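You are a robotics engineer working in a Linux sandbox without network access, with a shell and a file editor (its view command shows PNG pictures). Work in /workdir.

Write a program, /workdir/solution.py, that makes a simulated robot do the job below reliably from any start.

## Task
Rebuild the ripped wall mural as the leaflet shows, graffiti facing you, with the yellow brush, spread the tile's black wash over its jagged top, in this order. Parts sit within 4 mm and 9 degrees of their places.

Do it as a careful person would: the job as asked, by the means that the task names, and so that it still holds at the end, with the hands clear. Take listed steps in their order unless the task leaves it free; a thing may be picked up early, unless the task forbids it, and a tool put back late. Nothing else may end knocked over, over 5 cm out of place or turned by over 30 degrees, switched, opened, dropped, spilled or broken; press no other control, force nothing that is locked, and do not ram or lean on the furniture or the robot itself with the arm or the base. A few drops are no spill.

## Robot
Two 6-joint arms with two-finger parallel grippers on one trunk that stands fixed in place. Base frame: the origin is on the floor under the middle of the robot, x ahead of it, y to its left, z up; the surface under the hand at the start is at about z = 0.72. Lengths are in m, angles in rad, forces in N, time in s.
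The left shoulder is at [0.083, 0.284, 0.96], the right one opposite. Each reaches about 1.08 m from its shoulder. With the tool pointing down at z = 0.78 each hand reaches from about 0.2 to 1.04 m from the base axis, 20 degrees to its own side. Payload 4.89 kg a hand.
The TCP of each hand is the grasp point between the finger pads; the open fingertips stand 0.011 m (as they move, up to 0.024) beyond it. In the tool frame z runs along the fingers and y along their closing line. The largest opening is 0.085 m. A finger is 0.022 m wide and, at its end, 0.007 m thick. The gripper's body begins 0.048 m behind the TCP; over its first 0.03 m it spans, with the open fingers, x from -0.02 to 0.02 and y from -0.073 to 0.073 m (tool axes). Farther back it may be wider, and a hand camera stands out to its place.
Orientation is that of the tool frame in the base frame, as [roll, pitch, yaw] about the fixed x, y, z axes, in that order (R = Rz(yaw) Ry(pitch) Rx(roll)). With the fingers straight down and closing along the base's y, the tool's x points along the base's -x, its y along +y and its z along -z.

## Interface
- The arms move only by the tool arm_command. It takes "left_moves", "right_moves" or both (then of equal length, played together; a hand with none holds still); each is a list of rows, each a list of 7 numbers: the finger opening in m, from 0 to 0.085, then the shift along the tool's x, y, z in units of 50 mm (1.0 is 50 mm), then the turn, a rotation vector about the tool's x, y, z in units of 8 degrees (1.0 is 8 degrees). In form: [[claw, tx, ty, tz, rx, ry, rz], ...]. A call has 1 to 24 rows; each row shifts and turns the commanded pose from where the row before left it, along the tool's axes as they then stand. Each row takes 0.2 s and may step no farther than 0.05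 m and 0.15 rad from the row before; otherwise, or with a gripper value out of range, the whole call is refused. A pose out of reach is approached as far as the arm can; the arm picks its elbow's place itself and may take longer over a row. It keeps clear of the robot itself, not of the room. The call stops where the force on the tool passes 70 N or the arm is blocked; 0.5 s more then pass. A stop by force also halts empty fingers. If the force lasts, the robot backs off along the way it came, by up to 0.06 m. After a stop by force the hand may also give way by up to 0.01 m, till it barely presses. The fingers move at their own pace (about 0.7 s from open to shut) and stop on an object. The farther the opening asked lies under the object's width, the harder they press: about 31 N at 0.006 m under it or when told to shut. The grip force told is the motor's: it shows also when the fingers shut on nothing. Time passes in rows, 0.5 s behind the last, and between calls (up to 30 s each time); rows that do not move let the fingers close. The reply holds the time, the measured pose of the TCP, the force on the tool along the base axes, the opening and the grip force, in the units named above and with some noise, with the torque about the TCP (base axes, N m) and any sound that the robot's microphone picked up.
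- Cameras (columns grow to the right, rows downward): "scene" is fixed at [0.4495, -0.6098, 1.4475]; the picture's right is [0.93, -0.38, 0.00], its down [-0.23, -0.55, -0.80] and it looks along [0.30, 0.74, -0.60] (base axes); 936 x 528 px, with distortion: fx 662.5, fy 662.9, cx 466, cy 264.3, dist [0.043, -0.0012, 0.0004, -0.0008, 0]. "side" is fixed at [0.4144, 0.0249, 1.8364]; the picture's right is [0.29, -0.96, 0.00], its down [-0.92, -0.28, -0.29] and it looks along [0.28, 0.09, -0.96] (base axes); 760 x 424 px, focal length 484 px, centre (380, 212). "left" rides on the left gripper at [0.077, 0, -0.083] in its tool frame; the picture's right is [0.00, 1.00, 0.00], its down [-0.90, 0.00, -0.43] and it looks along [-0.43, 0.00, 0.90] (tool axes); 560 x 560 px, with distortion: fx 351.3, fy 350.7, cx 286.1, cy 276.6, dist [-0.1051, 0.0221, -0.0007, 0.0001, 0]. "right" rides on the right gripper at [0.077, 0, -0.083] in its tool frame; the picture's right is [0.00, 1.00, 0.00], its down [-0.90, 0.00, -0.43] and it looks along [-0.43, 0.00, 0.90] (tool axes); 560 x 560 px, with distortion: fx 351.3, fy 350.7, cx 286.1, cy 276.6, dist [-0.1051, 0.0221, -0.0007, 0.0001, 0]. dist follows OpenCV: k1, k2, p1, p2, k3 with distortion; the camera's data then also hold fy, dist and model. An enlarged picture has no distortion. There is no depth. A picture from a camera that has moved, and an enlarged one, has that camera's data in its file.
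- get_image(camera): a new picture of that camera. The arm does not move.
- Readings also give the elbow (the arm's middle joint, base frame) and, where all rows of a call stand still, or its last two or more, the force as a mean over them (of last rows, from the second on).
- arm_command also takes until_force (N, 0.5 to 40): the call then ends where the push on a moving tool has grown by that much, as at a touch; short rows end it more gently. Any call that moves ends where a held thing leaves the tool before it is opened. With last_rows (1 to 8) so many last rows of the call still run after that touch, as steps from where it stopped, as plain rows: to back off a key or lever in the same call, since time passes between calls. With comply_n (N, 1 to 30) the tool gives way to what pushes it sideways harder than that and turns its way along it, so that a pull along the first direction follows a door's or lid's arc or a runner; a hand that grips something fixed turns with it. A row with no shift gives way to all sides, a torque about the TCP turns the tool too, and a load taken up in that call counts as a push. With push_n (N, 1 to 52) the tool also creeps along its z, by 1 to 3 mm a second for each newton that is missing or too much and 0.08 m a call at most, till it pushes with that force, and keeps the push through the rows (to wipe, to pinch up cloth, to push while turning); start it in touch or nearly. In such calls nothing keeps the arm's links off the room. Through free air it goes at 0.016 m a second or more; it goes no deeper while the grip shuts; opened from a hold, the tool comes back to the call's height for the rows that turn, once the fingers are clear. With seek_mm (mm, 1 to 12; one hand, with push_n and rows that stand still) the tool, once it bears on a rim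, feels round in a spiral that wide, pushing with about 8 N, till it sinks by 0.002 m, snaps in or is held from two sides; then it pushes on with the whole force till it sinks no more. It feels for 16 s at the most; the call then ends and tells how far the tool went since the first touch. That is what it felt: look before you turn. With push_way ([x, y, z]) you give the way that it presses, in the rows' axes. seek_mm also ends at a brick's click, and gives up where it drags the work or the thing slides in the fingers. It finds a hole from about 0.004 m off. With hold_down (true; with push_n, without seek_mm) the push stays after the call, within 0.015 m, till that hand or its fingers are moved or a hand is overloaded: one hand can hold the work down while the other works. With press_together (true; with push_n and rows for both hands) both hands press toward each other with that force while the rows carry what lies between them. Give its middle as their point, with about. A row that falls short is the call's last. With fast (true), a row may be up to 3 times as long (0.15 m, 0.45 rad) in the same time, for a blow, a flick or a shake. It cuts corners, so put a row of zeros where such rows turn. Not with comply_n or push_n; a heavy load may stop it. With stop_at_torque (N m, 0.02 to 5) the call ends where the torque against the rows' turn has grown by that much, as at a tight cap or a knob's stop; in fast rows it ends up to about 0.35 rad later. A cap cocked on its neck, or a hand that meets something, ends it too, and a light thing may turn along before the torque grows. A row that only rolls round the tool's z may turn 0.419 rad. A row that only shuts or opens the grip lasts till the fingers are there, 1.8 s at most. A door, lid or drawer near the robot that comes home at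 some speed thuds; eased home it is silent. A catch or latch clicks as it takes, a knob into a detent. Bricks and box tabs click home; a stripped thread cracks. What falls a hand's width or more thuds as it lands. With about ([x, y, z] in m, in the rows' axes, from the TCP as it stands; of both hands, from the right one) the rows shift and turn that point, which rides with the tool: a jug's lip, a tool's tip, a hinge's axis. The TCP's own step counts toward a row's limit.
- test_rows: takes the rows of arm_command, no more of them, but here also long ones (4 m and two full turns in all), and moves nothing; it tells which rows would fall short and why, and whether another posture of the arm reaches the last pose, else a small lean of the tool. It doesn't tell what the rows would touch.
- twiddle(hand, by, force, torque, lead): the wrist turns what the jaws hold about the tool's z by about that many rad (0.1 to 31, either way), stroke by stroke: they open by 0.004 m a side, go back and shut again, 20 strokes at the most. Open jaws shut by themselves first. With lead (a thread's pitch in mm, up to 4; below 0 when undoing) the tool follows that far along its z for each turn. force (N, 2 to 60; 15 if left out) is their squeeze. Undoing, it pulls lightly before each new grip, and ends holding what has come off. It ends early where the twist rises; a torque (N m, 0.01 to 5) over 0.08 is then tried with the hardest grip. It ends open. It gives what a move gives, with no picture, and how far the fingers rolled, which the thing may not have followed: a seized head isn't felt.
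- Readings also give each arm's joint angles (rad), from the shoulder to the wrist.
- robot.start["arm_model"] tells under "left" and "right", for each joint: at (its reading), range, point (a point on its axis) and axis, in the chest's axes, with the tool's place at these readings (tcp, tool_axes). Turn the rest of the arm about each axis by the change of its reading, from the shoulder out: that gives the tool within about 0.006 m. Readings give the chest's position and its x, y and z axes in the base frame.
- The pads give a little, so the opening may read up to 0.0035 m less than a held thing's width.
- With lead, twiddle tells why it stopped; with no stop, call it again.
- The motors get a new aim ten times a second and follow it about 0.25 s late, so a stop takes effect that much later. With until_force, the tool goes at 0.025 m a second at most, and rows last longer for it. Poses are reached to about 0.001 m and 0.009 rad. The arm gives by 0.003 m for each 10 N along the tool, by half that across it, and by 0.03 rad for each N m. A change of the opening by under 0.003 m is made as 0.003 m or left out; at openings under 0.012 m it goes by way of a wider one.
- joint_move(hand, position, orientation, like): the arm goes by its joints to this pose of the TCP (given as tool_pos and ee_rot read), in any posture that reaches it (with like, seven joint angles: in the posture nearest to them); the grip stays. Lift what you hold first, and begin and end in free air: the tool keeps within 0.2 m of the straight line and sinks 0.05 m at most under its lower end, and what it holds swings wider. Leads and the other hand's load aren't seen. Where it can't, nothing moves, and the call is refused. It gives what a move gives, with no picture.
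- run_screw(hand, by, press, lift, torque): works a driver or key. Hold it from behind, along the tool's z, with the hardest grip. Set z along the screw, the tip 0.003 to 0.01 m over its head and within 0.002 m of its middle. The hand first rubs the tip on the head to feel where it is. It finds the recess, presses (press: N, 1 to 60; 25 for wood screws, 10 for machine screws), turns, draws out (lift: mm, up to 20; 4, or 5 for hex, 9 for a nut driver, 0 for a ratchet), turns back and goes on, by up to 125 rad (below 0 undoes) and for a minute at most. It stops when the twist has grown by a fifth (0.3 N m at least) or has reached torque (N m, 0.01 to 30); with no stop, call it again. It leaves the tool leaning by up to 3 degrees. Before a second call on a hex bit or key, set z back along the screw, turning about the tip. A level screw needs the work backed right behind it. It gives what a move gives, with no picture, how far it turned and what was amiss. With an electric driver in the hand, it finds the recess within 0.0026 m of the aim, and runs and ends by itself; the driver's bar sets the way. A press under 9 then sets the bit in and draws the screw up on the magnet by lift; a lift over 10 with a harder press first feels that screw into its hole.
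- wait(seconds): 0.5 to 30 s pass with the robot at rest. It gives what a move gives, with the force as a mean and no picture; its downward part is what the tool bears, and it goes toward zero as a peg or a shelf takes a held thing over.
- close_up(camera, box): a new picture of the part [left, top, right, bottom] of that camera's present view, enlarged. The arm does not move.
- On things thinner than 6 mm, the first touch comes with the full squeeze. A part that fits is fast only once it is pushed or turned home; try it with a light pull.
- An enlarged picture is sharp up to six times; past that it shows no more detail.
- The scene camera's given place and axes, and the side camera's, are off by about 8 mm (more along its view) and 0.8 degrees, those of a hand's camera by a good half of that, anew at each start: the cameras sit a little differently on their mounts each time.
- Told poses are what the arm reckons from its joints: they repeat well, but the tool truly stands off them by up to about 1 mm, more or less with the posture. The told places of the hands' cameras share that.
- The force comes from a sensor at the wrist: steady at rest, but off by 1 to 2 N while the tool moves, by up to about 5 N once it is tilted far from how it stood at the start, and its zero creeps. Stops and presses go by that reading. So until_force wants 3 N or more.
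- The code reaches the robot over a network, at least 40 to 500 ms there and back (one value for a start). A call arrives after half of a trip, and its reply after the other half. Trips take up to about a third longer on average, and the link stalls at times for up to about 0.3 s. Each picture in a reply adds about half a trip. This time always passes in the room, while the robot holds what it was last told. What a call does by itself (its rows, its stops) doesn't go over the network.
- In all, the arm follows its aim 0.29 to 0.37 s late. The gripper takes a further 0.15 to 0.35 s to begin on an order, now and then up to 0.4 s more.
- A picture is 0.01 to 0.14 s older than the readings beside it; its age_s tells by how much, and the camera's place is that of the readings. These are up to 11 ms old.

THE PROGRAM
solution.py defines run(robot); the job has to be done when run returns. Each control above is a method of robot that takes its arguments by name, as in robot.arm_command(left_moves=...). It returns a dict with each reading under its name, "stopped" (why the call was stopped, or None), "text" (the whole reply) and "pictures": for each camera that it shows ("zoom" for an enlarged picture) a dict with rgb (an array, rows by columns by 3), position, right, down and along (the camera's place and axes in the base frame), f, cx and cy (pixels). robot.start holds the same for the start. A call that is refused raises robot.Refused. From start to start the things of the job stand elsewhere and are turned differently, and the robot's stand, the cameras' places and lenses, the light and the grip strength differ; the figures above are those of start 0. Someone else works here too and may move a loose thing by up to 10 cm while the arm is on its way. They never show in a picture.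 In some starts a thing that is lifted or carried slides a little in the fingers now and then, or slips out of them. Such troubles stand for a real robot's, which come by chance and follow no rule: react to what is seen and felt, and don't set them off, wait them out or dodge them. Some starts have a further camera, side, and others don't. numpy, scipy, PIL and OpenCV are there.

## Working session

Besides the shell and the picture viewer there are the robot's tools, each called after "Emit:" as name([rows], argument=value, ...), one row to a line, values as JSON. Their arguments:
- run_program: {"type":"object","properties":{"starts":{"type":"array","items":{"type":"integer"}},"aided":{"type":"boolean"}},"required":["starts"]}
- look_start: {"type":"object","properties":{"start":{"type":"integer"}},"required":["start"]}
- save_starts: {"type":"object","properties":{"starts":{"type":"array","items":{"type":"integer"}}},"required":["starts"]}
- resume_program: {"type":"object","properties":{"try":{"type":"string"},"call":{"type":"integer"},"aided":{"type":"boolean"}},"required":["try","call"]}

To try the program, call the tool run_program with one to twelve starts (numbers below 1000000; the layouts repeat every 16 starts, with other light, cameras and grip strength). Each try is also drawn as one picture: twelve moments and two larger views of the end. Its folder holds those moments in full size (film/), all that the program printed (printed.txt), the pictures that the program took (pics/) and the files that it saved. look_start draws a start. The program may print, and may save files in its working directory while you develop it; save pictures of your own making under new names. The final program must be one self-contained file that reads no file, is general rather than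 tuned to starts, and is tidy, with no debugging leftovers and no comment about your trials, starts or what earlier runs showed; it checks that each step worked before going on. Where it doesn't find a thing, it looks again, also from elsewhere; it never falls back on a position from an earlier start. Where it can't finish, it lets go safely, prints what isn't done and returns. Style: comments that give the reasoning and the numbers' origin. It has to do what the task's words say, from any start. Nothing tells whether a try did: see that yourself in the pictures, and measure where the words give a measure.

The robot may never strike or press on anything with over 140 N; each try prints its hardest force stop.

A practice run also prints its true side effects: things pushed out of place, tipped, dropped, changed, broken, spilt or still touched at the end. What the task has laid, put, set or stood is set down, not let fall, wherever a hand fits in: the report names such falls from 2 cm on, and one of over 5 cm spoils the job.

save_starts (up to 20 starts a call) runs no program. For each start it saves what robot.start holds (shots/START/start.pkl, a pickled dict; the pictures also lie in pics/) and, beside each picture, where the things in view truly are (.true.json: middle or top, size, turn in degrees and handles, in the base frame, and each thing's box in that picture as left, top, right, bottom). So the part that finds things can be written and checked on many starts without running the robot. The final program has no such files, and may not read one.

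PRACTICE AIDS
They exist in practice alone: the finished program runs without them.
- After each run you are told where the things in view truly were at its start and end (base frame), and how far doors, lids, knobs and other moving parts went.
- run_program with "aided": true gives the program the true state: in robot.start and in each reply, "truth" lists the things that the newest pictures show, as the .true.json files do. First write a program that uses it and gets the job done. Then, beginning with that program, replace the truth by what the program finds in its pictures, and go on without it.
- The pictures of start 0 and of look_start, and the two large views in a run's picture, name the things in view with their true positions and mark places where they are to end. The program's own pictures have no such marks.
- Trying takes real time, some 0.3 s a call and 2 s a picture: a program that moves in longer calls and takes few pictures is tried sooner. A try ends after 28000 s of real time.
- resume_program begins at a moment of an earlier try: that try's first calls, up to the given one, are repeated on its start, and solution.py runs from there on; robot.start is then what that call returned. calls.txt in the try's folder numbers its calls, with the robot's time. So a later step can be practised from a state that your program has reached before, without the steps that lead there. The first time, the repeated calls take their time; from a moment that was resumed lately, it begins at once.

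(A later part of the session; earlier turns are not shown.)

```bash
cd /workdir && cat dev/p1_geo.py dev/p2_kit.py dev/p3_view.py
```

```text
"""Rebuild the ripped mural on its four rods, then brush the black wash over its jagged top."""
from collections import Counter, namedtuple
from contextlib import contextmanager, suppress
from itertools import chain, compress, islice, product

import cv2
import numpy as np
from scipy.optimize import least_squares
from scipy.spatial import ConvexHull
from scipy.spatial.transform import Rotation

MM = 0.001
DEG = np.pi / 180
UP = np.array([0.0, 0.0, 1.0])


# ---------------------------------------------------------------- frames and boxes

class Trouble(Exception):
    """A step did not work; the caller may try it another way."""


def frame(turn=(0, 0, 0), at=(0, 0, 0)):
    """4 x 4 pose from a rotation (vector or matrix) and a position."""
    pose = np.eye(4)
    pose[:3, :3] = turn if np.ndim(turn) == 2 else cv2.Rodrigues(np.array(turn, float))[0]
    pose[:3, 3] = at
    return pose


def flat(x, y, z, yaw):
    return frame((0, 0, yaw), (x, y, z))


def moved(pose, by):
    """The pose (or poses) shifted along the base axes."""
    pose = pose.copy()
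    pose[..., :3, 3] += by
    return pose


def apply(pose, points):
    return np.asarray(points) @ pose[:3, :3].T + pose[:3, 3]


def heading(pose):
    return np.arctan2(pose[1, 0], pose[0, 0])


def rotvec(matrix):
    return Rotation.from_matrix(matrix).as_rotvec()


def wrap(angle):
    return (angle + np.pi) % (2 * np.pi) - np.pi


inv = np.linalg.inv
norm = np.linalg.norm
DOWN = frame((0, np.pi, 0))  # fingers down, closing along y, camera towards the robot

Box = namedtuple('Box', 'pose half')


def span_box(pose, xs, ys, zs):
    spans = np.array([xs, ys, zs], float)
    return Box(pose @ frame(at=spans.mean(1)), np.abs(spans[:, 1] - spans[:, 0]) / 2)


def corners(box):
    return apply(box.pose, np.array(list(product((-1, 1), repeat=3))) * box.half)


def bounds(poses, halves):
    """Lowest and highest base coordinates of boxes."""
    extent = (np.abs(poses[..., :3, :3]) @ halves[..., None])[..., 0]
    return poses[..., :3, 3] - extent, poses[..., :3, 3] + extent


FAR = 0.03  # gaps wider than this need not be told apart


def box_gaps(poses, halves, obstacles):
    """Smallest gap to the obstacles for each of N sets of K boxes (poses: N x K x 4 x 4).

    The gap of two boxes is their widest parting along the 15 separating axes: never more than
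    their true distance, and negative where they overlap."""
    gaps = np.full(len(poses), FAR)
    if not len(poses) or not obstacles:
        return gaps
    (low, high), (lows, highs) = bounds(poses, halves), bounds(*map(np.array, zip(*obstacles)))
    about = ((lows < high.max((0, 1)) + FAR) & (highs > low.min((0, 1)) - FAR)).all(1)
    for box in compress(obstacles, about):
        local = (poses[..., :3, 3] - box.pose[:3, 3]) @ box.pose[:3, :3]
        near = norm(np.maximum(np.abs(local) - box.half, 0), axis=-1) - norm(halves, axis=-1) < FAR
        n, k = np.nonzero(near)
        if not len(n):
            continue
        own = poses[n, k, :3, :3].transpose(0, 2, 1) @ box.pose[:3, :3]
        other = np.broadcast_to(np.eye(3), own.shape)
        axes = np.concatenate([own, other, np.cross(own[:, :, None], other[:, None]).reshape(-1, 9, 3)], 1)
        length = norm(axes, axis=-1)
        parting = (np.abs(axes @ local[n, k, :, None])[..., 0] - np.abs(axes) @ box.half
                   - (np.abs(axes @ own.transpose(0, 2, 1)) @ halves[k, :, None])[..., 0])
        np.minimum.at(gaps, n, np.where(length > 0.01, parting / np.maximum(length, 0.01), -1).max(1))
    return gaps


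def blend(a, b, turns=0, least=1):
    """Poses on the straight way from a to b, without a. The tool's lean from the vertical and its
    yaw change evenly; turns (-1, 0, 1) chooses the way round."""
    ends = []
    for pose in (a, b):
        axis = np.cross(-UP, pose[:3, 2])
        lean = axis / max(norm(axis), 1e-12) * np.arctan2(norm(axis), -pose[2, 2])
        ends.append(np.r_[pose[:3, 3], lean, heading(frame(-lean) @ pose @ DOWN)])
    change = ends[1] - ends[0]
    change[6] = wrap(change[6]) + 2 * np.pi * turns
    # 0.14 rad a row stays under the interface's 0.15.
    n = int(np.ceil(max(norm(change[:3]) / 0.02, (norm(change[3:6]) + abs(change[6])) / 0.14, least)))
    return np.array([frame(v[3:6], v[:3]) @ frame((0, 0, v[6])) @ DOWN
                     for v in ends[0] + np.outer(np.arange(1, n + 1) / n, change)])


# ---------------------------------------------------------------- the kit
# Shapes are measured in enlarged pictures of the kit, in mm. Plate and pieces share one convention:
# x runs along the wall to the viewer's right, y away from the viewer, z up.

TABLE = 0.72
TABLE_BOX = span_box(np.eye(4), (0.4, 2), (-2, 2), (0, TABLE))
PLATE_SIZE = np.array([234, 88, 20]) * MM  # its frame lies in the middle of its top
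SCREWS = np.array([(x, y, 0.5) for x in (-103, 103) for y in (-30, 30)]) * MM
RODS = np.array([(-63, 0, 100), (-21, 0, 105), (21, 0, 102), (63, 0, 119.5)]) * MM  # their tips
THICK = 34 * MM
HOLE = 2.6 * MM  # radius

# The finished wall from the front, in cells of 4 mm; the bottom row lies on the plate.
MURAL = """
 .........................
 ...............+#+#+......
 .....##+....#++##++#+.......
 ....+#+#++###.+#+++.#........
 ...#+#++#++++#+++++++#........
 ...#.+##+.+..+#++.+#+#+.......
 ...++#+#+++#+++#+#+##+#...........
 ...#+++#+###+++#+##.#+++..............
 ...++.++#+##+##+##..+#+#...............
 ...+#..##.#++.##+#+++##+.......+.....+.
 ....#.+#.+#+...++.####+.......++.+..++..
 ....+#+.+#++......+##+#+......+..+++PPP.
 .....+#+++++.......+++++.........PPPPPPP
 RRRRRR.....yyyyy.......yyyyyy...PPPPPPPP
 RRRRRRRR..YYYYYYYYY#YYYYYYYYYy.PPPPPPPPP
 R+.R+.RRRyYYYYYY#YY##YY#YYYYYY.PPPP+PPPP
 R.....+RRYYYYYYY#y#yy#y#YYYYYY+PPPP..PPP
 R.....+RRYYYYYYY#yyyyyy#YYYYYY+PP+....+P
 R+...+RRRYYYYY#yyyy++yyyy#YYYYyPPP...PPP
 RRR.+RRRRyYYYYYyyy#OO#yy+YYYYYyPPP.+.PPP
 RRRRRRRRRyYYYYY+y+OOOOyy#YYYYY+PPPPPPPPP
 RRRRRRRR+.YYYy+yy+OOOOyyy#YYYy.PPPPPPPPP
 RRRRRRR+BB+yYYY#yy#OO#yy#YYYYGy++PPPPPPP
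 RRRRRR+BBBBBBB+#yyyyyyyyGGGGGGGGG++PPPP+
BBRRRRBBBBBBBBBB#+#yyyy#y#GGGGGGGGGGGGGGGG
BBBBBBBBBBBBBBBBBB#y#+yGGGGGGGGGG..GGGGGGG
BBBB+BB+BB+BBBBBBBB#GG#GGGGGGGG++..++GGGGG
BBBB.BB.BB.BBBBBBBBBBGGGGGGGGG+..YY..GGGGG
BBB+..+.++.+BBBBBBBBBGGGGGGGGGG+.YY.GGGGGG
BBB.........BBBBBBBBBGGGGGGGGGGG....GGGGGG
BBB+........BBBBBBBBBGGGGGGGGGG+.++.GGGGGG
BBBBBBBBBBBBBBBBBBBBBBGGGGGGGGGGGGGGGGGGGG
BBBBBBBBBBBBBBBBBBBBBBGGGGGGGGGGGGGGGGGGGG
""".strip('\n').split('\n')
# Brightness, warmth and tint (see CHANNELS) of each paint, less those of bare plaster.
PAINTS = {'.': (0, 0, 0), '+': (-0.4, 0, 0), '#': (-0.8, 0, 0), 'R': (-0.6, 1.1, -1.1), 'B': (-0.4, -1.5, -0.1),
          'G': (-0.7, -0.3, 1.4), 'Y': (-0.2, 1.3, 1.1), 'y': (-0.1, 0.5, 0.6), 'P': (-0.4, -0.5, -1.5),
          'O': (-0.5, 1.5, 0.4)}

# Points on a top face's rim, the rim's direction and outward normal there, and how far each is trusted.
Outline = namedtuple('Outline', 'points tangents normals weights')


def trace(ring, up=UP, weights=1.0, step=2.5 * MM):
    """Outline of a closed line that has the face on its left, seen from `up`; one weight for each side."""
    rows = []
    for a, b, weight in zip(ring, np.roll(ring, -1, 0), np.broadcast_to(weights, len(ring))):
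        n, normal = max(1, round(norm(b - a) / step)), np.cross(b - a, up)
        rows += [(a + (b - a) * (i + 0.5) / n, (b - a) / norm(b - a), normal / norm(normal), weight) for i in range(n)]
    return Outline(*map(np.array, zip(*rows)))


def oblong(length, width):
    ring = np.array([(-1, -1, 0), (1, -1, 0), (1, 1, 0), (-1, 1, 0)]) * (length / 2, width / 2, 0)
    return trace(ring, step=length / 30)


class Thing:
    """A loose thing, with the corners of the box around it in its own frame and its rim as seen from above."""

    def __init__(self, name, low, high, rim):
        self.name, self.low, self.high, self.rim = name, np.array(low) * MM, np.array(high) * MM, rim
        self.middle, self.size = (self.low + self.high) / 2, self.high - self.low

    def box(self, pose):
        return Box(pose @ frame(at=self.middle), self.size / 2)

    def outline(self, up=UP):
        return self.rim


TILE = Thing('tile', (-48, -48, -8), (48, 48, 0), oblong(96 * MM, 96 * MM))
# The brush's x runs along it to the bristles. Its ends count most, as they alone place it lengthwise.
BRUSH_SIDE = np.c_[(-95, -60, -12, 34, 71, 78, 88, 95), (3.6, 5, 6.4, 6.2, 8, 8, 5, 1.5), np.zeros(8)] * MM
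BRUSH = Thing('brush', (-95, -8, -8), (95, 8, 8), trace(np.r_[BRUSH_SIDE * (1, -1, 1), BRUSH_SIDE[::-1]],
                                                        weights=[1, 1, 1, 1, 1, 2, 2, 4, 2, 2, 1, 1, 1, 1, 1, 4]))
ON_REST = TABLE + 24 * MM  # its height on its rest
# The brush's rest in the frame of the brush that lies on it: a board and four posts.
REST = [((-69.5, 50.5), (-22, 22), (-24, -18))] + [
    ((x - 6, x + 6), (8 * side, 22 * side), (-24, 0)) for x in (-59.5, 40.5) for side in (-1, 1)]


class Piece(Thing):
    """A slab of wall. Its frame lies at its foot, midway between its holes and between its faces."""

    def __init__(self, name, seat, holes, shape, drilled_through=True):
        shape = np.insert(np.array(shape, float), 1, 0, axis=1)  # anticlockwise from the front
        half = np.array([0, THICK / 2 / MM, 0])
        super().__init__(name, shape.min(0) - half, shape.max(0) + half, trace(shape * MM, (0, -1, 0), step=0.5 * MM))
        self.shape, self.holes, self.drilled_through = shape * MM, np.array(holes) * MM, drilled_through
        self.seat = frame(at=np.array([seat[0], 0, seat[1]]) * MM)
        cells = [(np.array([4 * c - 82, 0, 4 * r + 2]) * MM - self.seat[:3, 3], PAINTS[paint])
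                 for r, row in enumerate(MURAL[::-1]) for c, paint in enumerate(row) if paint != ' ']
        contour = np.float32(self.shape[:, ::2] / MM)
        cells = [(at - (0, THICK / 2, 0), paint) for at, paint in cells
                 if cv2.pointPolygonTest(contour, tuple(at[::2] / MM), True) > 1.5]
        self.cells, self.paints = map(np.array, zip(*cells))
        # It may lie on either face, or stand on any side of its hull that has its middle above it.
        self.rests = [frame((a, 0, 0), (0, 0, THICK / 2)) for a in (-np.pi / 2, np.pi / 2)]
        hull = self.shape[ConvexHull(self.shape[:, ::2]).vertices]
        for a, b in zip(hull, np.roll(hull, -1, 0)):
            turn = frame((0, np.arctan2(b[2] - a[2], b[0] - a[0]), 0))
            a, middle, b = apply(turn, [a, self.middle, b])
            if a[0] + 2 * MM < middle[0] < b[0] - 2 * MM:
                self.rests.append(moved(turn, -UP * a[2]))
        self.rests.sort(key=lambda rest: -rest[2, 2])  # upright first

    def level_at(self, x, side=1):
        """Height of the top (side 1) or of the underside (side -1) at x."""
        points = self.rim.points[self.rim.normals[:, 2] * side > 0.45]
        return np.interp(x, *points[np.argsort(points[:, 0]), ::2].T)

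    def outline(self, up=UP):
        """The rim of whichever side is on top when `up`, in the piece's frame, points upward."""
        half = np.array([0, THICK / 2, 0])
        if abs(up[1]) > 0.7:
            return trace((self.shape + half * np.sign(up[1]))[::-1 if up[1] > 0 else 1], up)
        sides = np.roll(self.shape, -1, 0) - self.shape
        sides /= norm(sides, axis=1)[:, None]
        on_top = np.cross(sides, (0, -1, 0)) @ up > 0.55
        first = np.argmax(on_top & ~np.roll(on_top, 1))
        index = (first + np.arange(on_top.sum() + 1)) % len(sides)
        # A rounded end draws no sharp line, so an end counts by the angle of its corner.
        start, end = (norm(np.cross(sides[i], sides[i - 1])) ** 4 for i in index[[0, -1]])
        ridge, ones = self.shape[index], np.ones(len(index) - 1)
        parts = [trace(np.r_[ridge + half, ridge[::-1] - half], up, np.r_[ones, end, ones, start])]
        if up[2] < -0.7 or up[2] > 0.7 and self.drilled_through:
            side, angles = np.sign(up[2]), np.linspace(2 * np.pi, 0, 12, endpoint=False)
            for x in self.holes:  # black on white: the surest edges of all
                xs = x + HOLE * np.cos(angles)
                parts.append(trace(np.c_[xs, side * HOLE * np.sin(angles), self.level_at(xs, side)], up, 2.0))
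        return Outline(*map(np.concatenate, zip(*parts)))


# In the leaflet's order: name, place on the plate (x, z), holes (x), corners of the front face (x, z).
PIECES = [
    Piece('blue piece', (-42, 0), (-21, 21),
          [(-44, 0), (47, 0), (41, 21), (35.6, 42), (19, 45), (0, 37), (-23, 44.5), (-41.3, 37.5)]),
    Piece('green piece', (42, 0), (-21, 21),
          [(-37, 0), (43, 0), (41, 37.5), (17.5, 45.3), (0, 36.7), (-28, 46.7), (-47.6, 42)]),
    Piece('red piece', (-63, 38), (0,), [(-19.5, 0), (-2, 6), (18.5, 0), (14.9, 41.7), (-18, 41.7)]),
    Piece('purple piece', (63, 38), (0,), [(-20, 0), (-3, 7), (20.5, 0), (17.8, 41.7), (-15.6, 41.7)]),
    Piece('yellow piece', (0, 38), (-21, 21),
          [(-44, 0), (-22, 6.5), (-6, 4), (14, 8.5), (41.5, 0), (46.6, 41.7), (-47.7, 41.7)]),
    Piece('small piece', (63, 80), (0,), [(-19, 0), (17.5, 0), (15.1, 18.5), (5, 24.5), (-7, 24.5), (-19.2, 30.5)]),
    Piece('jagged top', (-21, 80), (-42, 0, 42),
          [(-58.5, 0), (62.3, 0), (62, 25), (59, 38), (35, 51), (-17, 52), (-28, 56), (-40, 52), (-58.7, 52)],
          drilled_through=False),
]


# ---------------------------------------------------------------- pictures

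# The hand camera's axes (right, down, along) and place in the tool frame, as the interface gives them.
MOUNT = frame(np.array([[0, 1, 0], [-0.9029, 0, -0.4299], [-0.4299, 0, 0.9029]]).T, (0.077, 0, -0.083))
# Light multiplies colours, so they are kept as logarithms: brightness, warmth (red over blue), and tint
# (green over both others), which hardly changes between lamp light and daylight.
CHANNELS = np.array([[1 / 3, 1, -1], [1 / 3, 0, 2], [1 / 3, -1, -1]], np.float32)


class View:
    """An enlarged (hence undistorted) picture from a hand camera."""

    def __init__(self, picture, hand):
        self.f = picture['f']
        # The interface counts pixels from the picture's corner, arrays from the first pixel's middle.
        self.centre = np.array([picture['cx'], picture['cy']]) - 0.5
        axes = np.array([picture[k] for k in ('right', 'down', 'along')]).T
        self.told = frame(Rotation.from_matrix(axes).as_matrix(), picture['position'])
        self.hand = hand
        # Blur and an offset of 6 grey levels keep the grain of dark parts down.
        self.image = np.log(blur(np.asarray(picture['rgb'], np.float32), 1) + 6) @ CHANNELS
        hidden = np.zeros(self.image.shape[:2], np.uint8)
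        for box in finger_boxes(hand.width):
            cv2.fillConvexPoly(hidden, self.hull(Box(hand.pose @ box.pose, box.half)), 1)
        self.image[hidden > 0] = np.nan

    @property
    def pose(self):
        return self.told @ self.hand.mount_error

    @property
    def eye(self):
        return self.pose[:3, 3]

    def project(self, points):
        local = apply(inv(self.pose), points)
        return local[..., :2] / np.maximum(local[..., 2:], 0.01) * self.f + self.centre

    def hull(self, box):
        return cv2.convexHull(self.project(corners(box)).round().astype(np.int32))

    def at_height(self, pixels, z):
        plane = (np.asarray(pixels, float) - self.centre) / self.f
        rays = np.concatenate([plane, np.ones_like(plane[..., :1])], -1) @ self.pose[:3, :3].T
        return self.eye + rays * (z - self.eye[2]) / rays[..., 2:]

    def sample(self, points, image=None):
        """The picture's values at a 2-d array of points; NaN outside it and behind the fingers."""
        pixels = self.project(points).astype(np.float32)
        return cv2.remap(self.image if image is None else image, pixels, None, cv2.INTER_LINEAR,
                         borderMode=cv2.BORDER_CONSTANT, borderValue=(np.nan,) * 3)


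def blur(image, sigma):
    return cv2.GaussianBlur(image, (0, 0), sigma)


def grid(xs, ys, z):
    """Points on a level plane, as an array of rows (y) by columns (x)."""
    x, y = np.meshgrid(xs, ys)
    return np.stack([x, y, np.broadcast_to(z, x.shape)], -1)


def edge_strength(step, shaded=False):
    """0 to 1 for the change of colour (last axis) across 2 mm, going outward from a top face.

    Unless the hand shades them, tops catch the light and are brighter than what lies around, so a step the
    other way counts little. Shadows' soft rims stay under 0.1, tops' edges reach 0.3 to 1."""
    light, warmth, tint = np.moveaxis(step, -1, 0)
    size = np.maximum(-light, (1 if shaded else 0.4) * light) ** 2 + (warmth ** 2 + tint ** 2) / 4
    return size / (size + 0.15 ** 2)


CELL = 2 * MM


def rectangles(views, area, size, z, play=2 * MM):
    """Level rectangles of this size (give or take `play` at each end) and height, the clearest first,
    as (score, pose). The area is ((x from, x to), (y from, y to))."""
    xs, ys = (np.arange(a, b, CELL) for a, b in area)
    turns = np.arange(0, 180, 7.5)
    # How well each cell shows an edge that faces each of 48 ways: the mean of the views that see it.
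    facing, count = np.zeros((48, len(ys), len(xs)), np.float32), np.zeros((len(ys), len(xs)), np.float32)
    for view in views:
        plan = view.sample(grid(xs, ys, z), blur(view.image, 0.4 * CELL * view.f / (view.eye[2] - z)))
        seen = np.isfinite(blur(plan[..., 0], 0.5))
        dx, dy = (cv2.Sobel(plan, -1, *way)[seen] / 5 for way in ((1, 0), (0, 1)))
        count += seen
        for edges, angle in zip(facing, np.float32(np.r_[turns, turns + 180] * DEG)):
            edges[seen] += edge_strength(dx * np.cos(angle) + dy * np.sin(angle))
    facing /= np.maximum(count, 1)
    scores = []
    for i, turn in enumerate(turns):
        sides = []
        for k in range(4):
            normal = (turn + 90 * k) * DEG
            out, along = np.array([np.cos(normal), np.sin(normal)]), np.array([-np.sin(normal), np.cos(normal)])
            edge = facing[(i + 12 * k) % 48]
            line = sum(shifted(edge, along * t * size[1 - k % 2] / CELL) for t in np.linspace(-0.4, 0.4, 7)) / 7
            slack = np.linspace(-1, 1, 3) * CELL / 2 if k % 2 else np.linspace(-play, play, 5)
            sides.append(np.max([shifted(line, out * (size[k % 2] / 2 + s) / CELL) for s in slack], 0))
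        scores.append(np.prod(sides, 0) ** 0.25)  # all four sides have to be there
    return peaks(scores, xs, ys, z, turns * DEG)


def peaks(scores, xs, ys, z, turns):
    """The best places in a stack of maps, one for each turn, as (score, pose)."""
    best, which = np.max(scores, 0), np.argmax(scores, 0)
    places = np.argwhere((best == cv2.dilate(best, np.ones((11, 11), np.uint8))) & (best > 0.2))
    return sorted(((best[r, c], flat(xs[c], ys[r], z, turns[which[r, c]])) for r, c in places), key=lambda f: -f[0])


def shifted(image, by):
    return cv2.warpAffine(image, np.array([[1, 0, -by[0]], [0, 1, -by[1]]]), image.shape[1::-1])


# Ways in which a thing may be off, each as shift and turn; a turn of 1 rad is weighed like a shift of 20 mm.
ALONG, ABOUT = np.eye(6)[:3], np.eye(6)[3:] / 0.02
ON_A_LEVEL = np.array([ALONG[0], ALONG[1], ABOUT[2]])


def settle(views, outline, pose, reaches=(6, 3, 1.5, 1.5), ways=ON_A_LEVEL, shaded=False):
    """Move an outline in the given ways till it lies on the edges in the views, seeking them within
    each of the reaches (mm) in turn.

    Returns the pose and, from 0 to 1, how much of the outline has an edge under it."""
    views = [v for v in views if np.isfinite(v.sample(apply(pose, outline.points)[None])).mean() > 0.3]
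    if not views:
        return pose, 0.0
    for reach in reaches:
        points = apply(pose, outline.points)
        tangents, normals = outline.tangents @ pose[:3, :3].T, outline.normals @ pose[:3, :3].T
        across = np.arange(-reach - 0.5, reach + 0.6, 0.25) * MM
        colours = np.array([v.sample(points[:, None] + normals[:, None] * across[:, None]) for v in views])
        steps, across = colours[:, :, 4:] - colours[:, :, :-4], across[2:-2]
        # Of the steps along each line, prefer the sharp and the near.
        strength = edge_strength(1.5 * np.nan_to_num(steps), shaded)
        pull = strength ** 2 * np.sqrt(norm(np.nan_to_num(steps), axis=-1)) * np.exp(-(across / (reach * MM)) ** 2)
        pick = pull.argmax(-1)
        offset = across[pick].ravel()
        strength = np.take_along_axis(strength, pick[..., None], -1).ravel()
        trust = (np.isfinite(steps[:, :, np.abs(across) <= MM]).all((2, 3)) * outline.weights).ravel()
        # A camera sees an edge move only across the plane through the edge and itself.
        planes = np.cross(tangents, points - np.array([v.eye for v in views])[:, None])
        planes /= (planes * normals).sum(-1, keepdims=True)
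        centre = points.mean(0)
        rows = np.concatenate([planes, np.cross(points - centre, planes)], -1).reshape(-1, 6) @ ways.T
        change = np.zeros(len(ways))
        for _ in range(4):
            weight = strength * trust / (1 + ((offset - rows @ change) / (0.4 * reach * MM)) ** 2)
            change = np.linalg.solve(rows.T @ (rows * weight[:, None]) + 0.3 * np.eye(len(ways)),
                                     rows.T @ (weight * offset))
        twist = change @ ways
        pose = frame(twist[3:], centre + twist[:3]) @ frame(at=-centre) @ pose
    near = np.exp(-((offset - rows @ change) / (1.2 * MM)) ** 2)
    return pose, float((strength * trust) @ near / max(trust.sum(), outline.weights.sum() / 3))


def likeness(view, piece, pose):
    """How well the view shows this piece's share of the mural where the pose puts it: a correlation, which
    is blind to the light's strength and colour. None if the face is out of sight or seen too flat."""
    cells = apply(pose, piece.cells)
    sight = view.eye - cells.mean(0)
    if -sight @ pose[:3, 1] < 0.2 * norm(sight):
        return None
    spread = np.array([(x, 0, z) for x in (-1.3, 0, 1.3) for z in (-1.3, 0, 1.3)]) * MM @ pose[:3, :3].T
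    seen = view.sample(cells[:, None] + spread).mean(1)
    known = np.isfinite(seen[:, 0])
    if known.mean() < 0.8:
        return None
    a, b = (v[known] - v[known].mean(0) for v in (seen, piece.paints))
    return float((a * b).sum() / (norm(a) * norm(b) + 1e-9))


def screws_in(view, base, reach):
    """(number, pixel) of the plate's screws that show within `reach` of where they are expected."""
    step = 0.25 * MM
    span = np.arange(-reach - 8 * MM, reach + 8 * MM, step)
    radius = np.hypot(*np.meshgrid(*[np.arange(-30, 31) * step] * 2))
    head, ring = (m.astype(np.float32) / m.sum() for m in (radius < 3.5 * MM, (radius > 5 * MM) & (radius < 7.5 * MM)))
    found = []
    for i, screw in enumerate(apply(base, SCREWS)):
        points = screw + grid(span, span, 0)
        warmth = view.sample(points)[..., 1]
        # Steel is grey and the wood around it warm: their warmth differs by 0.4 and more.
        around = cv2.filter2D(np.nan_to_num(warmth), -1, ring)
        contrast = (around - cv2.filter2D(np.nan_to_num(warmth, nan=3), -1, head))[30:-30, 30:-30]
        r, c = np.unravel_index(contrast.argmax(), contrast.shape)
        drop = around[r + 30, c + 30] - warmth[r:r + 61, c:c + 61]
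        if contrast[r, c] < 0.2 or not np.isfinite(drop).all():
            continue
        grey = np.clip(drop / contrast[r, c] * 2 - 0.5, 0, 1)
        inside = grey * (radius < 5.5 * MM)
        if 0.75 < inside.sum() * step ** 2 / (np.pi * (4 * MM) ** 2) < 1.25 and grey[radius > 5.5 * MM].mean() < 0.06:
            found.append((i, view.project(np.tensordot(inside, points[r:r + 61, c:c + 61], 2) / inside.sum())))
    return found


def adjust(base, sightings, hands):
    """Fit the plate's place and each camera's seat on its mount to the screws seen: (view, number, pixel).

    The interface puts a camera within about 5 mm and half a degree of its told place; that holds the fit
    where the views don't. A screw is placed to about 0.3 mm, the arm's own error included."""
    def misfit(x):
        for hand, error in zip(hands, x[3:].reshape(-1, 6)):
            hand.mount_error = frame(error[3:] * 0.5 * DEG, error[:3] * 5 * MM)
        screws = apply(base @ flat(*x[:2] * MM, 0, x[2] * DEG), SCREWS)
        off = np.array([v.at_height(pixel, screws[i, 2]) - screws[i] for v, i, pixel in sightings])
        return np.r_[off[:, :2].ravel() / (0.3 * MM), x[3:]]

    fit = least_squares(misfit, np.zeros(3 + 6 * len(hands)), loss='soft_l1', f_scale=2)
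    typical = np.median(np.abs(misfit(fit.x)[:2 * len(sightings)])) * 0.3 * MM
    return base @ flat(*fit.x[:2] * MM, 0, fit.x[2] * DEG), typical
```

```bash
cd /workdir && cat dev/p4_hand.py dev/p5_find.py
```

```text
# ---------------------------------------------------------------- arms

ROOM = 18 * MM  # the fingers come down this much wider than what they take
SAFE_HEIGHT = 1.0  # with the TCP here, whatever is held clears the rods and the wall


def finger_reach(opening):
    """How far the fingertips stand beyond the TCP: the fingers swing on 57 mm links, which takes
    them from the given 11 mm (open) to 24 mm (shut)."""
    return 11 * MM + 57 * MM * (np.sqrt(1 - (opening / 2 / (57 * MM) - 0.093) ** 2) - 0.758)


def finger_boxes(opening):
    """The fingers, their links and the palm in the tool frame: sizes from the interface, and from pictures
    of the gripper where it gives none."""
    tip, y = finger_reach(opening), opening / 2
    spans = [((-0.020, 0.020), (-0.073, 0.073), (-0.078, -0.048))]
    for side in (-1, 1):
        spans += [((-0.011, 0.011), (side * y, side * (y + 0.011)), (tip - 0.038, tip)),
                  ((-0.018, 0.018), (side * y, side * (y + 0.033)), (-0.048, tip - 0.036))]
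    return [span_box(np.eye(4), *span) for span in spans]


WRIST_BOXES = [span_box(np.eye(4), *span) for span in (
    ((-0.040, 0.040), (-0.045, 0.045), (-0.190, -0.078)),  # the gripper's body
    ((0.057, 0.099), (-0.020, 0.020), (-0.125, -0.073)),  # the camera
    ((0.040, 0.085), (-0.012, 0.012), (-0.160, -0.110)))]  # its bracket


class Hand:
    """One arm: what it reaches, how it moves and what its camera sees."""

    SLACK = 5 * MM  # reach kept in hand, so that the elbow never locks straight
    ROLL = 2.98  # the last joint ends at 3.054 rad

    def __init__(self, robot, side):
        self.robot, self.side = robot, side
        self.mount_error = np.eye(4)
        self.opening = 0.085
        self.load = None  # Box in the tool frame
        self.note(robot.start)
        self.aim = self.pose
        self.lens = robot.start['pictures'][side]
        # Link lengths from the arm's model. Shoulder, elbow and first wrist joint turn in one upright
        # plane; the wrist centre lies a fixed way beside it.
        model = robot.start['arm_model'][side]
        points = np.array(model['point']) + robot.start['chest position']
        across, link = np.array(model['axis'][1]), np.array(model['axis'][5])
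        self.root = points[0]
        wrist = points[5] + link * (link @ (points[6] - points[5]))
        self.beside = (wrist - self.root) @ across
        self.link = norm(wrist - points[5])
        self.tool_length = norm(np.array(model['tcp']) + robot.start['chest position'] - wrist)
        self.span = sum(norm(np.cross(points[j] - points[i], across)) for i, j in ((1, 3), (3, 4)))

    def call(self, control, **arguments):
        try:
            return getattr(self.robot, control)(**arguments)
        except self.robot.Refused as refusal:
            raise Trouble(f'{control} was refused: {refusal}') from refusal

    def note(self, reply):
        self.reply = reply
        turn = Rotation.from_euler('xyz', reply[self.side + '_ee_rot']).as_matrix()
        self.pose = frame(turn, reply[self.side + '_tool_pos'])
        self.width = reply[self.side + '_gripper_width']
        self.force = np.array(reply[self.side + '_contact_force'])

    # -- reach and clearance

    def posture(self, poses):
        """For N tool poses: spare reach, the last joint's angle, and the frames (x ahead, y across)
        of the forearm's end and of the wrist centre."""
        z = poses[:, :3, 2]
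        wrist = poses[:, :3, 3] - self.tool_length * z
        out = wrist - self.root
        bearing = (np.arctan2(out[:, 1], out[:, 0])
                   - np.arcsin(np.clip(self.beside / norm(out[:, :2], axis=1), -1, 1)))
        across = np.stack([-np.sin(bearing), np.cos(bearing), 0 * bearing], 1)
        link = np.cross(z, across)
        sine = norm(link, axis=1)
        link /= np.maximum(sine, 1e-9)[:, None]
        forearm = wrist - self.link * link - self.beside * across
        # A tool within 25 degrees of the wrist's axis is next to the singular posture.
        slack = np.where(sine > 0.42, self.span - norm(forearm - self.root, axis=1), -1)
        roll = np.arctan2((poses[:, :3, 1] * link).sum(1), -(poses[:, :3, 0] * link).sum(1))
        frames = np.tile(np.eye(4), (len(poses), 2, 1, 1))
        frames[:, :, :3, :3] = np.stack([link, across, np.cross(link, across)], 2)[:, None]
        frames[:, 0, :3, 3], frames[:, 1, :3, 3] = forearm, wrist
        return slack, roll, frames

    def reaches(self, poses):
        slack, roll, _ = self.posture(poses)
        return (slack >= self.SLACK) & (np.abs(roll) <= self.ROLL)

    def clearance(self, poses, obstacles, opening, load=None):
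        parts = finger_boxes(opening) + WRIST_BOXES + ([load] if load else [])
        joints = self.posture(poses)[2]
        joints[:, 1, :3, 3] -= joints[:, 1, :3, 0] * self.link / 2
        placed = np.concatenate([poses[:, None] @ np.array([b.pose for b in parts]), joints], 1)
        halves = [b.half for b in parts] + [(0.045, 0.058, 0.045), (0.105, 0.06, 0.06)]  # wrist housings
        return box_gaps(placed, np.array(halves), obstacles)

    def pulled_in(self, poses):
        """The poses, each drawn towards the shoulder as far as it lies out of reach."""
        for _ in range(4):
            lack = np.clip(self.SLACK - self.posture(poses)[0], 0, 0.05)
            inward = (self.root - poses[:, :3, 3]) * (1, 1, 0)
            poses = moved(poses, inward * (1.1 * lack / norm(inward, axis=1))[:, None])
        return poses

    def route(self, start, goal, obstacles, opening, load=None):
        """The lowest way from start to goal that keeps the arm and its load clear, or None."""
        ends, obstacles = np.array([start, goal]), obstacles + [TABLE_BOX]
        tight = self.clearance(ends, obstacles, opening, load) - MM
        level = ends[:, 2, 3].max()
        for back, rise, turns in product((0, 0.12), (None, 0, 0.05, 0.1, 0.16), (0, -1, 1)):
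            a, b = (moved(p, UP * (0 if rise is None else level + rise - p[2, 3])) for p in ends)
            middle = blend(a, b, turns, least=20 if back else 1)
            middle[:, 0, 3] -= back * np.sin(np.arange(1, len(middle) + 1) / len(middle) * np.pi)
            way = self.pulled_in(np.concatenate([[start], blend(start, a), middle, blend(b, goal)]))
            slack, roll, _ = self.posture(way)
            if slack.min() < 0 or np.abs(np.unwrap(roll)).max() > self.ROLL + 0.05:
                continue
            # 14 mm covers the corners that the arm cuts. Only right above a tight start or goal is less allowed.
            aside = norm(way[:, None, :2, 3] - ends[:, :2, 3], axis=2)
            needed = np.minimum(14 * MM, (tight + 0.3 * aside).min(1))
            if (self.clearance(way, obstacles, opening, load) >= needed).all():
                return way[1:]
        return None

    # -- motion

    def play(self, poses, **options):
        """Run through the poses, one a row; True if nothing stopped the arm.

        The arm drops steps under half a millimetre or a quarter degree but remembers them, so rows
        are counted from the pose last asked for, not from the one measured."""
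        for first in range(0, len(poses), 24):
            rows, before = [], self.aim
            for pose in poses[first:first + 24]:
                step, before = inv(before) @ pose, pose
                rows.append([float(v) for v in (self.opening, *step[:3, 3] / 0.05,
                                                *rotvec(step[:3, :3]) / (8 * DEG))])
            self.note(self.call('arm_command', **{self.side + '_moves': rows}, **options))
            off = inv(before) @ self.pose
            # The arm follows about two rows late, and a stop leaves its attitude as it was asked for.
            askew = norm(rotvec(off[:3, :3])) > 0.025 + norm(rotvec(step[:3, :3])) / 4
            if self.reply['stopped'] or askew or norm(off[:3, 3]) > 8 * MM + norm(step[:3, 3]) / 4:
                self.aim = self.pose if askew else frame(before[:3, :3], self.pose[:3, 3])
                return False
            self.aim = before
        return True

    def travel(self, goal, obstacles):
        """Go to the goal by a clear way; False if there is none."""
        self.aim = frame(self.aim[:3, :3], self.pose[:3, 3])
        way = self.route(self.aim, goal, obstacles, max(self.opening, self.width), self.load)
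        if way is None:
            return False
        # Keep of the finely checked way only as many poses as the rows' limits need.
        kept = [self.aim]
        for pose, following in zip(way, way[1:]):
            step = inv(kept[-1]) @ following
            if norm(step[:3, 3]) > 0.042 or norm(rotvec(step[:3, :3])) > 0.145:
                kept.append(pose)
        if not self.play(kept[1:] + [way[-1]] * 3):  # two still rows let it settle
            raise Trouble(f'the {self.side} hand was stopped on its way')
        return True

    def slide(self, by, step=0.015, **options):
        """Move straight, without turning, to where the tool is now plus `by`."""
        n = int(np.ceil(max(norm(by) / step, 1e-9)))
        self.aim = frame(self.aim[:3, :3], self.pose[:3, 3])
        return self.play([moved(self.aim, np.multiply(by, i / n)) for i in range(1, n + 1)], **options)

    def slide_to(self, pose, step=0.015, **options):
        return self.slide(pose[:3, 3] - self.pose[:3, 3], step, **options)

    def rise(self, by):
        """Move straight up, giving way towards the shoulder where the reach ends."""
        self.aim = frame(self.aim[:3, :3], self.pose[:3, 3])
        return self.play(self.pulled_in(blend(self.aim, moved(self.aim, UP * by))))

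    def grip(self, opening):
        self.opening = opening
        self.play([self.aim])

    def holds(self):
        """Whether something keeps the fingers from closing as far as they were told."""
        return self.width > self.opening + 1.5 * MM

    def close_on(self, width):
        """Plaster breaks under the full grip, so close in the smallest steps that the gripper makes, till it holds."""
        for opening in width + 3 * MM - np.arange(5) * 3.2 * MM:
            self.grip(opening)
            if self.holds():
                return

    def release(self):
        self.grip(self.width + ROOM)
        self.load = None

    # -- looking

    def look(self, target, size):
        """A close-up that takes in `size` metres around the target, as far as the camera's field allows."""
        local = apply(inv(self.pose @ MOUNT @ self.mount_error), target)
        plane = local[:2] / local[2]
        k1, k2 = self.lens.get('dist', (0, 0))[:2]
        pixel = (plane * (1 + k1 * (plane @ plane) + k2 * (plane @ plane) ** 2) * self.lens['f']
                 + (self.lens['cx'], self.lens['cy']))
        full = np.array(self.lens['rgb'].shape[1::-1])
        half = np.clip(size / 2 / local[2] * self.lens['f'], full.min() / 12, full.min() / 2)
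        pixel = np.clip(pixel, half, full - half)
        reply = self.call('close_up', camera=self.side, box=[float(v) for v in (*pixel - half, *pixel + half)])
        return View(reply['pictures']['zoom'], self)

    def viewpoints(self, eye, targets, obstacles):
        """Tool poses that put the camera at `eye` with the targets in sight, the handiest first."""
        poses = moved(ATTITUDES, eye - ATTITUDES[:, :3, :3] @ MOUNT[:3, 3])
        local = (np.asarray(targets) - eye) @ (poses[:, :3, :3] @ MOUNT[:3, :3])
        x, y = (local[..., :2] / np.maximum(local[..., 2:], 1e-3)).transpose(2, 0, 1)
        # The field ends 0.75 focal lengths off its axis; the fingers come in from 0.12 below it.
        poses = poses[((np.abs(x) < 0.72) & (y > -0.72) & (y < 0.12)).all(1) & self.reaches(poses)]
        poses = poses[self.clearance(poses, obstacles, self.opening) > 15 * MM]
        roll = self.posture(np.concatenate([[self.aim], poses]))[1]
        return poses[np.argsort(np.abs(roll[1:] - roll[0]) + 4 * np.arccos(np.clip(-poses[:, 2, 2], -1, 1)))]


# Attitudes tried for looking: every 15 degrees of yaw, upright or leaning in one of eight directions.
ATTITUDES = np.array([frame(lean * DEG * np.array([np.cos(way), np.sin(way), 0])) @ frame((0, 0, yaw)) @ DOWN
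                      for yaw in np.arange(-180, 180, 15) * DEG for lean in (0, 10, 20, 30, 45)
                      for way in np.arange(8 if lean else 1) * np.pi / 4])


# ---------------------------------------------------------------- finding things

def guesses(views, piece, rests, area):
    """Poses in which the piece might stand or lie in the area, as (fit, pose), the best first."""
    found = []
    for rest in rests:
        outline = piece.outline(rest[2, :3])
        points = apply(rest, outline.points)
        size, middle = np.ptp(points, axis=0)[:2], (points.min(0) + points.max(0)) / 2 * (1, 1, 0)
        for _, spot in rectangles(views, area, size, TABLE + points[:, 2].mean())[:7]:
            for turn in np.arange(0, 360, 90 if np.ptp(size) < 8 * MM else 180) * DEG:
                pose, fit = settle(views, outline, flat(*spot[:2, 3], TABLE, heading(spot) + turn) @ moved(rest, -middle))
                found.append((fit, pose))
    return sorted((f for f in found if f[0] > 0.45), key=lambda f: -f[0])


def best_likeness(views, piece, pose):
    """The likeness in the view that shows it best. Each view gets its own last small fit."""
    outline = piece.outline(pose[2, :3])
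    facing = [v for v in views if likeness(v, piece, pose) is not None]
    matches = [likeness(v, piece, settle([v], outline, pose, (2.5, 1.5))[0]) for v in facing]
    return max((m for m in matches if m is not None), default=0)


def shows_tile(view, pose):
    """Whether a dark pool lies here on a light ground. The two differ by more than 1 in brightness."""
    angles = np.arange(8) * np.pi / 4
    rings = np.array([10, 42])[:, None, None] * MM * np.c_[np.cos(angles), np.sin(angles), 0 * angles]
    pool, ground = view.sample(apply(pose, rings))[..., 0]
    return (ground - pool > 0.6).sum() >= 5


def tile_in(views, area):
    for _, spot in rectangles(views, area, TILE.size[:2], TABLE + TILE.size[2])[:4]:
        pose, fit = settle(views, TILE.outline(), spot)
        if fit > 0.5 and any(shows_tile(v, pose) for v in views):
            return pose
    return None


def settle_brush(views, pose):
    """Its highlight, its shadow and its rest all draw edges alongside it, so the fit starts from several places."""
    starts = np.array([(0, 0, 0), (8, 0, 0), (-8, 0, 0), (0, 4, 0), (0, -4, 0), (0, 8, 0), (0, -8, 0)]) * MM
    return max((settle(views, BRUSH.outline(), pose @ frame(at=at), shaded=True) for at in starts), key=lambda f: f[1])


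def brush_in(views, area):
    """Once dipped, the brush is blotched dark all over. So it is sought by its shape, as a long strip that
    differs from what lies on both its sides; yellow only speaks for it."""
    xs, ys = (np.arange(a, b, CELL) for a, b in area)
    turns, found = np.arange(0, 180, 5) * DEG, []
    for z in (ON_REST, TABLE + BRUSH.high[2]):
        plans = np.array([view.sample(grid(xs, ys, z), blur(view.image, 1.5)) for view in views])
        plan = np.nansum(plans, 0) / np.maximum(np.isfinite(plans).sum(0), 1, dtype=np.float32)
        scores = []
        for along in np.c_[np.cos(turns), np.sin(turns)] * MM / CELL:
            strip = np.minimum(*(edge_strength(shifted(plan, (y * along[1], -y * along[0])) - plan, shaded=True)
                                 for y in (-11, 11)))
            scores.append(sum(shifted(strip, x * along) for x in range(-90, 91, 10)) / 19)
        for _, spot in peaks(scores, xs, ys, z, turns)[:3]:
            found += [settle_brush(views, spot @ frame((0, 0, turn))) for turn in (0, np.pi)]

    def yellowness(pose):  # the handle's tint is over 0.6, that of wood under 0.3
        handle = apply(pose, np.outer(np.arange(-90, 30, 5) * MM, (1, 0, 0)))[None]
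        return max(np.mean(view.sample(handle)[..., 2] > 0.5) for view in views)

    return max((f for f in found if f[1] > 0.5), key=lambda f: f[1] + 0.2 * yellowness(f[0]), default=(None,))[0]


def find_again(views, thing, pose, near=False):
    """The thing's pose if it still is about where it was, else None. The hand shades what it is near to."""
    found, fit = settle(views, thing.outline(pose[2, :3]), pose, (4, 2, 1.5, 1.5), shaded=near or thing is BRUSH)
    if thing is TILE:
        return found if fit > 0.5 and any(shows_tile(view, found) for view in views) else None
    # A thing's own rim fits by about 0.8; a rim that merely crosses other edges by 0.5 at most.
    return found if fit > 0.6 else None


def bristles_end(view, tool, tip):
    """A point on the camera's ray through the end of the held brush, which should be near `tip`; or None."""
    side = tool[:3, 1]
    outward = np.cross(side, tip - view.eye) / norm(tip - view.eye)
    line = tip + np.outer(np.arange(-30, 25, 0.25) * MM, outward)
    light = view.sample(line[:, None] + np.outer(np.array([-12, 12, -2, -1, 0, 1, 2]) * MM, side))[..., 0]
    dark = light[:, :2].min(1) - light[:, 2:].min(1) > 0.35  # against what lies beside the 16 mm wide tuft
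    runs = np.flatnonzero(np.diff(np.r_[0, dark, 0])).reshape(-1, 2)
    start, end = max(runs, key=np.ptp, default=(0, 0))
    return line[end] if end - start > 30 and end < len(line) else None


def leaflet(x, ys):
    """The room taken by a leaflet that stands at x: it leans back by 36 degrees and is 0.33 m long."""
    return span_box(frame((0, 36 * DEG, 0), (x, 0, TABLE)), (0, 0.1), ys, (0, 0.33))


def unseen_clutter(base, front):
    """What to keep out of till the table has been looked over: a layer as high as the things on it,
    the leaflet behind the plate, and a wall beyond the work's left end."""
    return [span_box(np.eye(4), (front, 2), (-2, 2), (TABLE, TABLE + 0.075)), leaflet(base[0, 3] + 0.05, (-2, 2)),
            span_box(np.eye(4), (0, 2), (base[1, 3] + 0.55, 2), (0, 2))]


def bare_table(view):
    """Mask of the picture's bare table: its largest smooth patch, as every thing has an edge all round.
    Table and soft shadows change by under 0.01 a millimetre."""
    scale = view.f / (view.eye[2] - TABLE) * MM
    soft = blur(view.image, scale)
    slope = sum((cv2.Sobel(soft, -1, *way) * scale / 8) ** 2 @ np.float32([1, 0.5, 0.5]) for way in ((1, 0), (0, 1)))
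    smooth = cv2.morphologyEx(np.uint8(slope < 0.02 ** 2), cv2.MORPH_OPEN, np.ones((5, 5), np.uint8))
    _, labels, stats, _ = cv2.connectedComponentsWithStats(smooth, connectivity=4)
    largest = np.uint8(labels == 1 + np.argmax(np.r_[stats[1:, cv2.CC_STAT_AREA], 0]))
    # Growing it by 3 mm gives back the rims that the blur took, and closes over crumbs.
    return cv2.dilate(largest, cv2.getStructuringElement(cv2.MORPH_ELLIPSE, (2 * round(3 * scale) + 1,) * 2))


def clutter(views, known, base):
    """Boxes for all that hides the table and is not one of the known boxes.

    A point is free if some camera sees bare table through it. What is left counts up to a height of 75 mm;
    but a long stretch behind the plate may be the leaflet. Returns the boxes and the table's near edge."""
    cell = 0.01
    xs, ys = np.arange(0.45, base[0, 3] + 0.36, cell), base[1, 3] + np.arange(-0.65, 0.65, cell)
    levels = np.arange(5, 70, 12) * MM
    bare, hidden, seen = (np.zeros((len(levels), len(ys), len(xs)), bool) for _ in range(3))
    for view in views:
        covered = np.zeros(view.image.shape[:2], np.uint8)
        for box in known:
            cv2.fillConvexPoly(covered, view.hull(Box(box.pose, box.half + 6 * MM)), 1)
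        masks = np.float32(np.dstack([bare_table(view), covered, view.image[..., 0]]))
        for i, level in enumerate(levels):
            table, cover, brightness = view.sample(grid(xs, ys, TABLE + level), masks).transpose(2, 0, 1)
            bare[i] |= table > 0.5
            seen[i] |= np.isfinite(brightness)
            hidden[i] |= np.isfinite(brightness) & (cover < 0.5)
    taken = ~bare & (hidden | ~seen)
    taken[0] = cv2.morphologyEx(np.uint8(taken[0]), cv2.MORPH_OPEN, np.ones((2, 2), np.uint8), anchor=(0, 0))
    # A patch that lies wholly within 30 mm of a known thing is that thing's shadow.
    count, labels = cv2.connectedComponents(np.uint8(taken[0]))
    floor = moved(np.tile(np.eye(4), (labels.size, 1, 1, 1)), grid(xs, ys, TABLE).reshape(-1, 1, 3))
    apart = box_gaps(floor, np.zeros((1, 3)), known).reshape(labels.shape) >= FAR
    taken[0] &= np.bincount(labels[apart], minlength=count)[labels] > 0
    height = np.r_[0, levels + 10 * MM][np.cumprod(taken, 0).sum(0)]
    # The table stands in a corner: where it ends on the left, or was last seen, a wall may rise.
    left = ys[bare[0].sum(1) > 5].max(initial=base[1, 3] + 0.3)
    front = xs[bare[0].sum(0) > 25].min(initial=base[0, 3] - 0.2)
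    boxes = [span_box(np.eye(4), (0, 2), (left, left + 0.2), (0, 2))]
    height[:, xs < front + 0.02] = 0  # the floor, seen past the table's edge
    for y, strip in zip(ys[ys < left], height):
        changes = np.flatnonzero(np.diff(np.r_[0, strip > 0, 0]))
        across = y - cell / 2, y + cell / 2
        for a, b in changes.reshape(-1, 2):
            near, far = xs[a] - cell / 2, xs[b - 1] + cell / 2
            foot = max(near, base[0, 3] + 0.05)
            if b == len(xs) or far > foot + 0.09:
                boxes.append(leaflet(foot, across))
                near += 0.055 * (near == foot)  # from there on the leaflet leans over the box
            boxes.append(span_box(np.eye(4), (near, far), across, (TABLE, TABLE + strip[a:b].max())))
    return boxes, front
```

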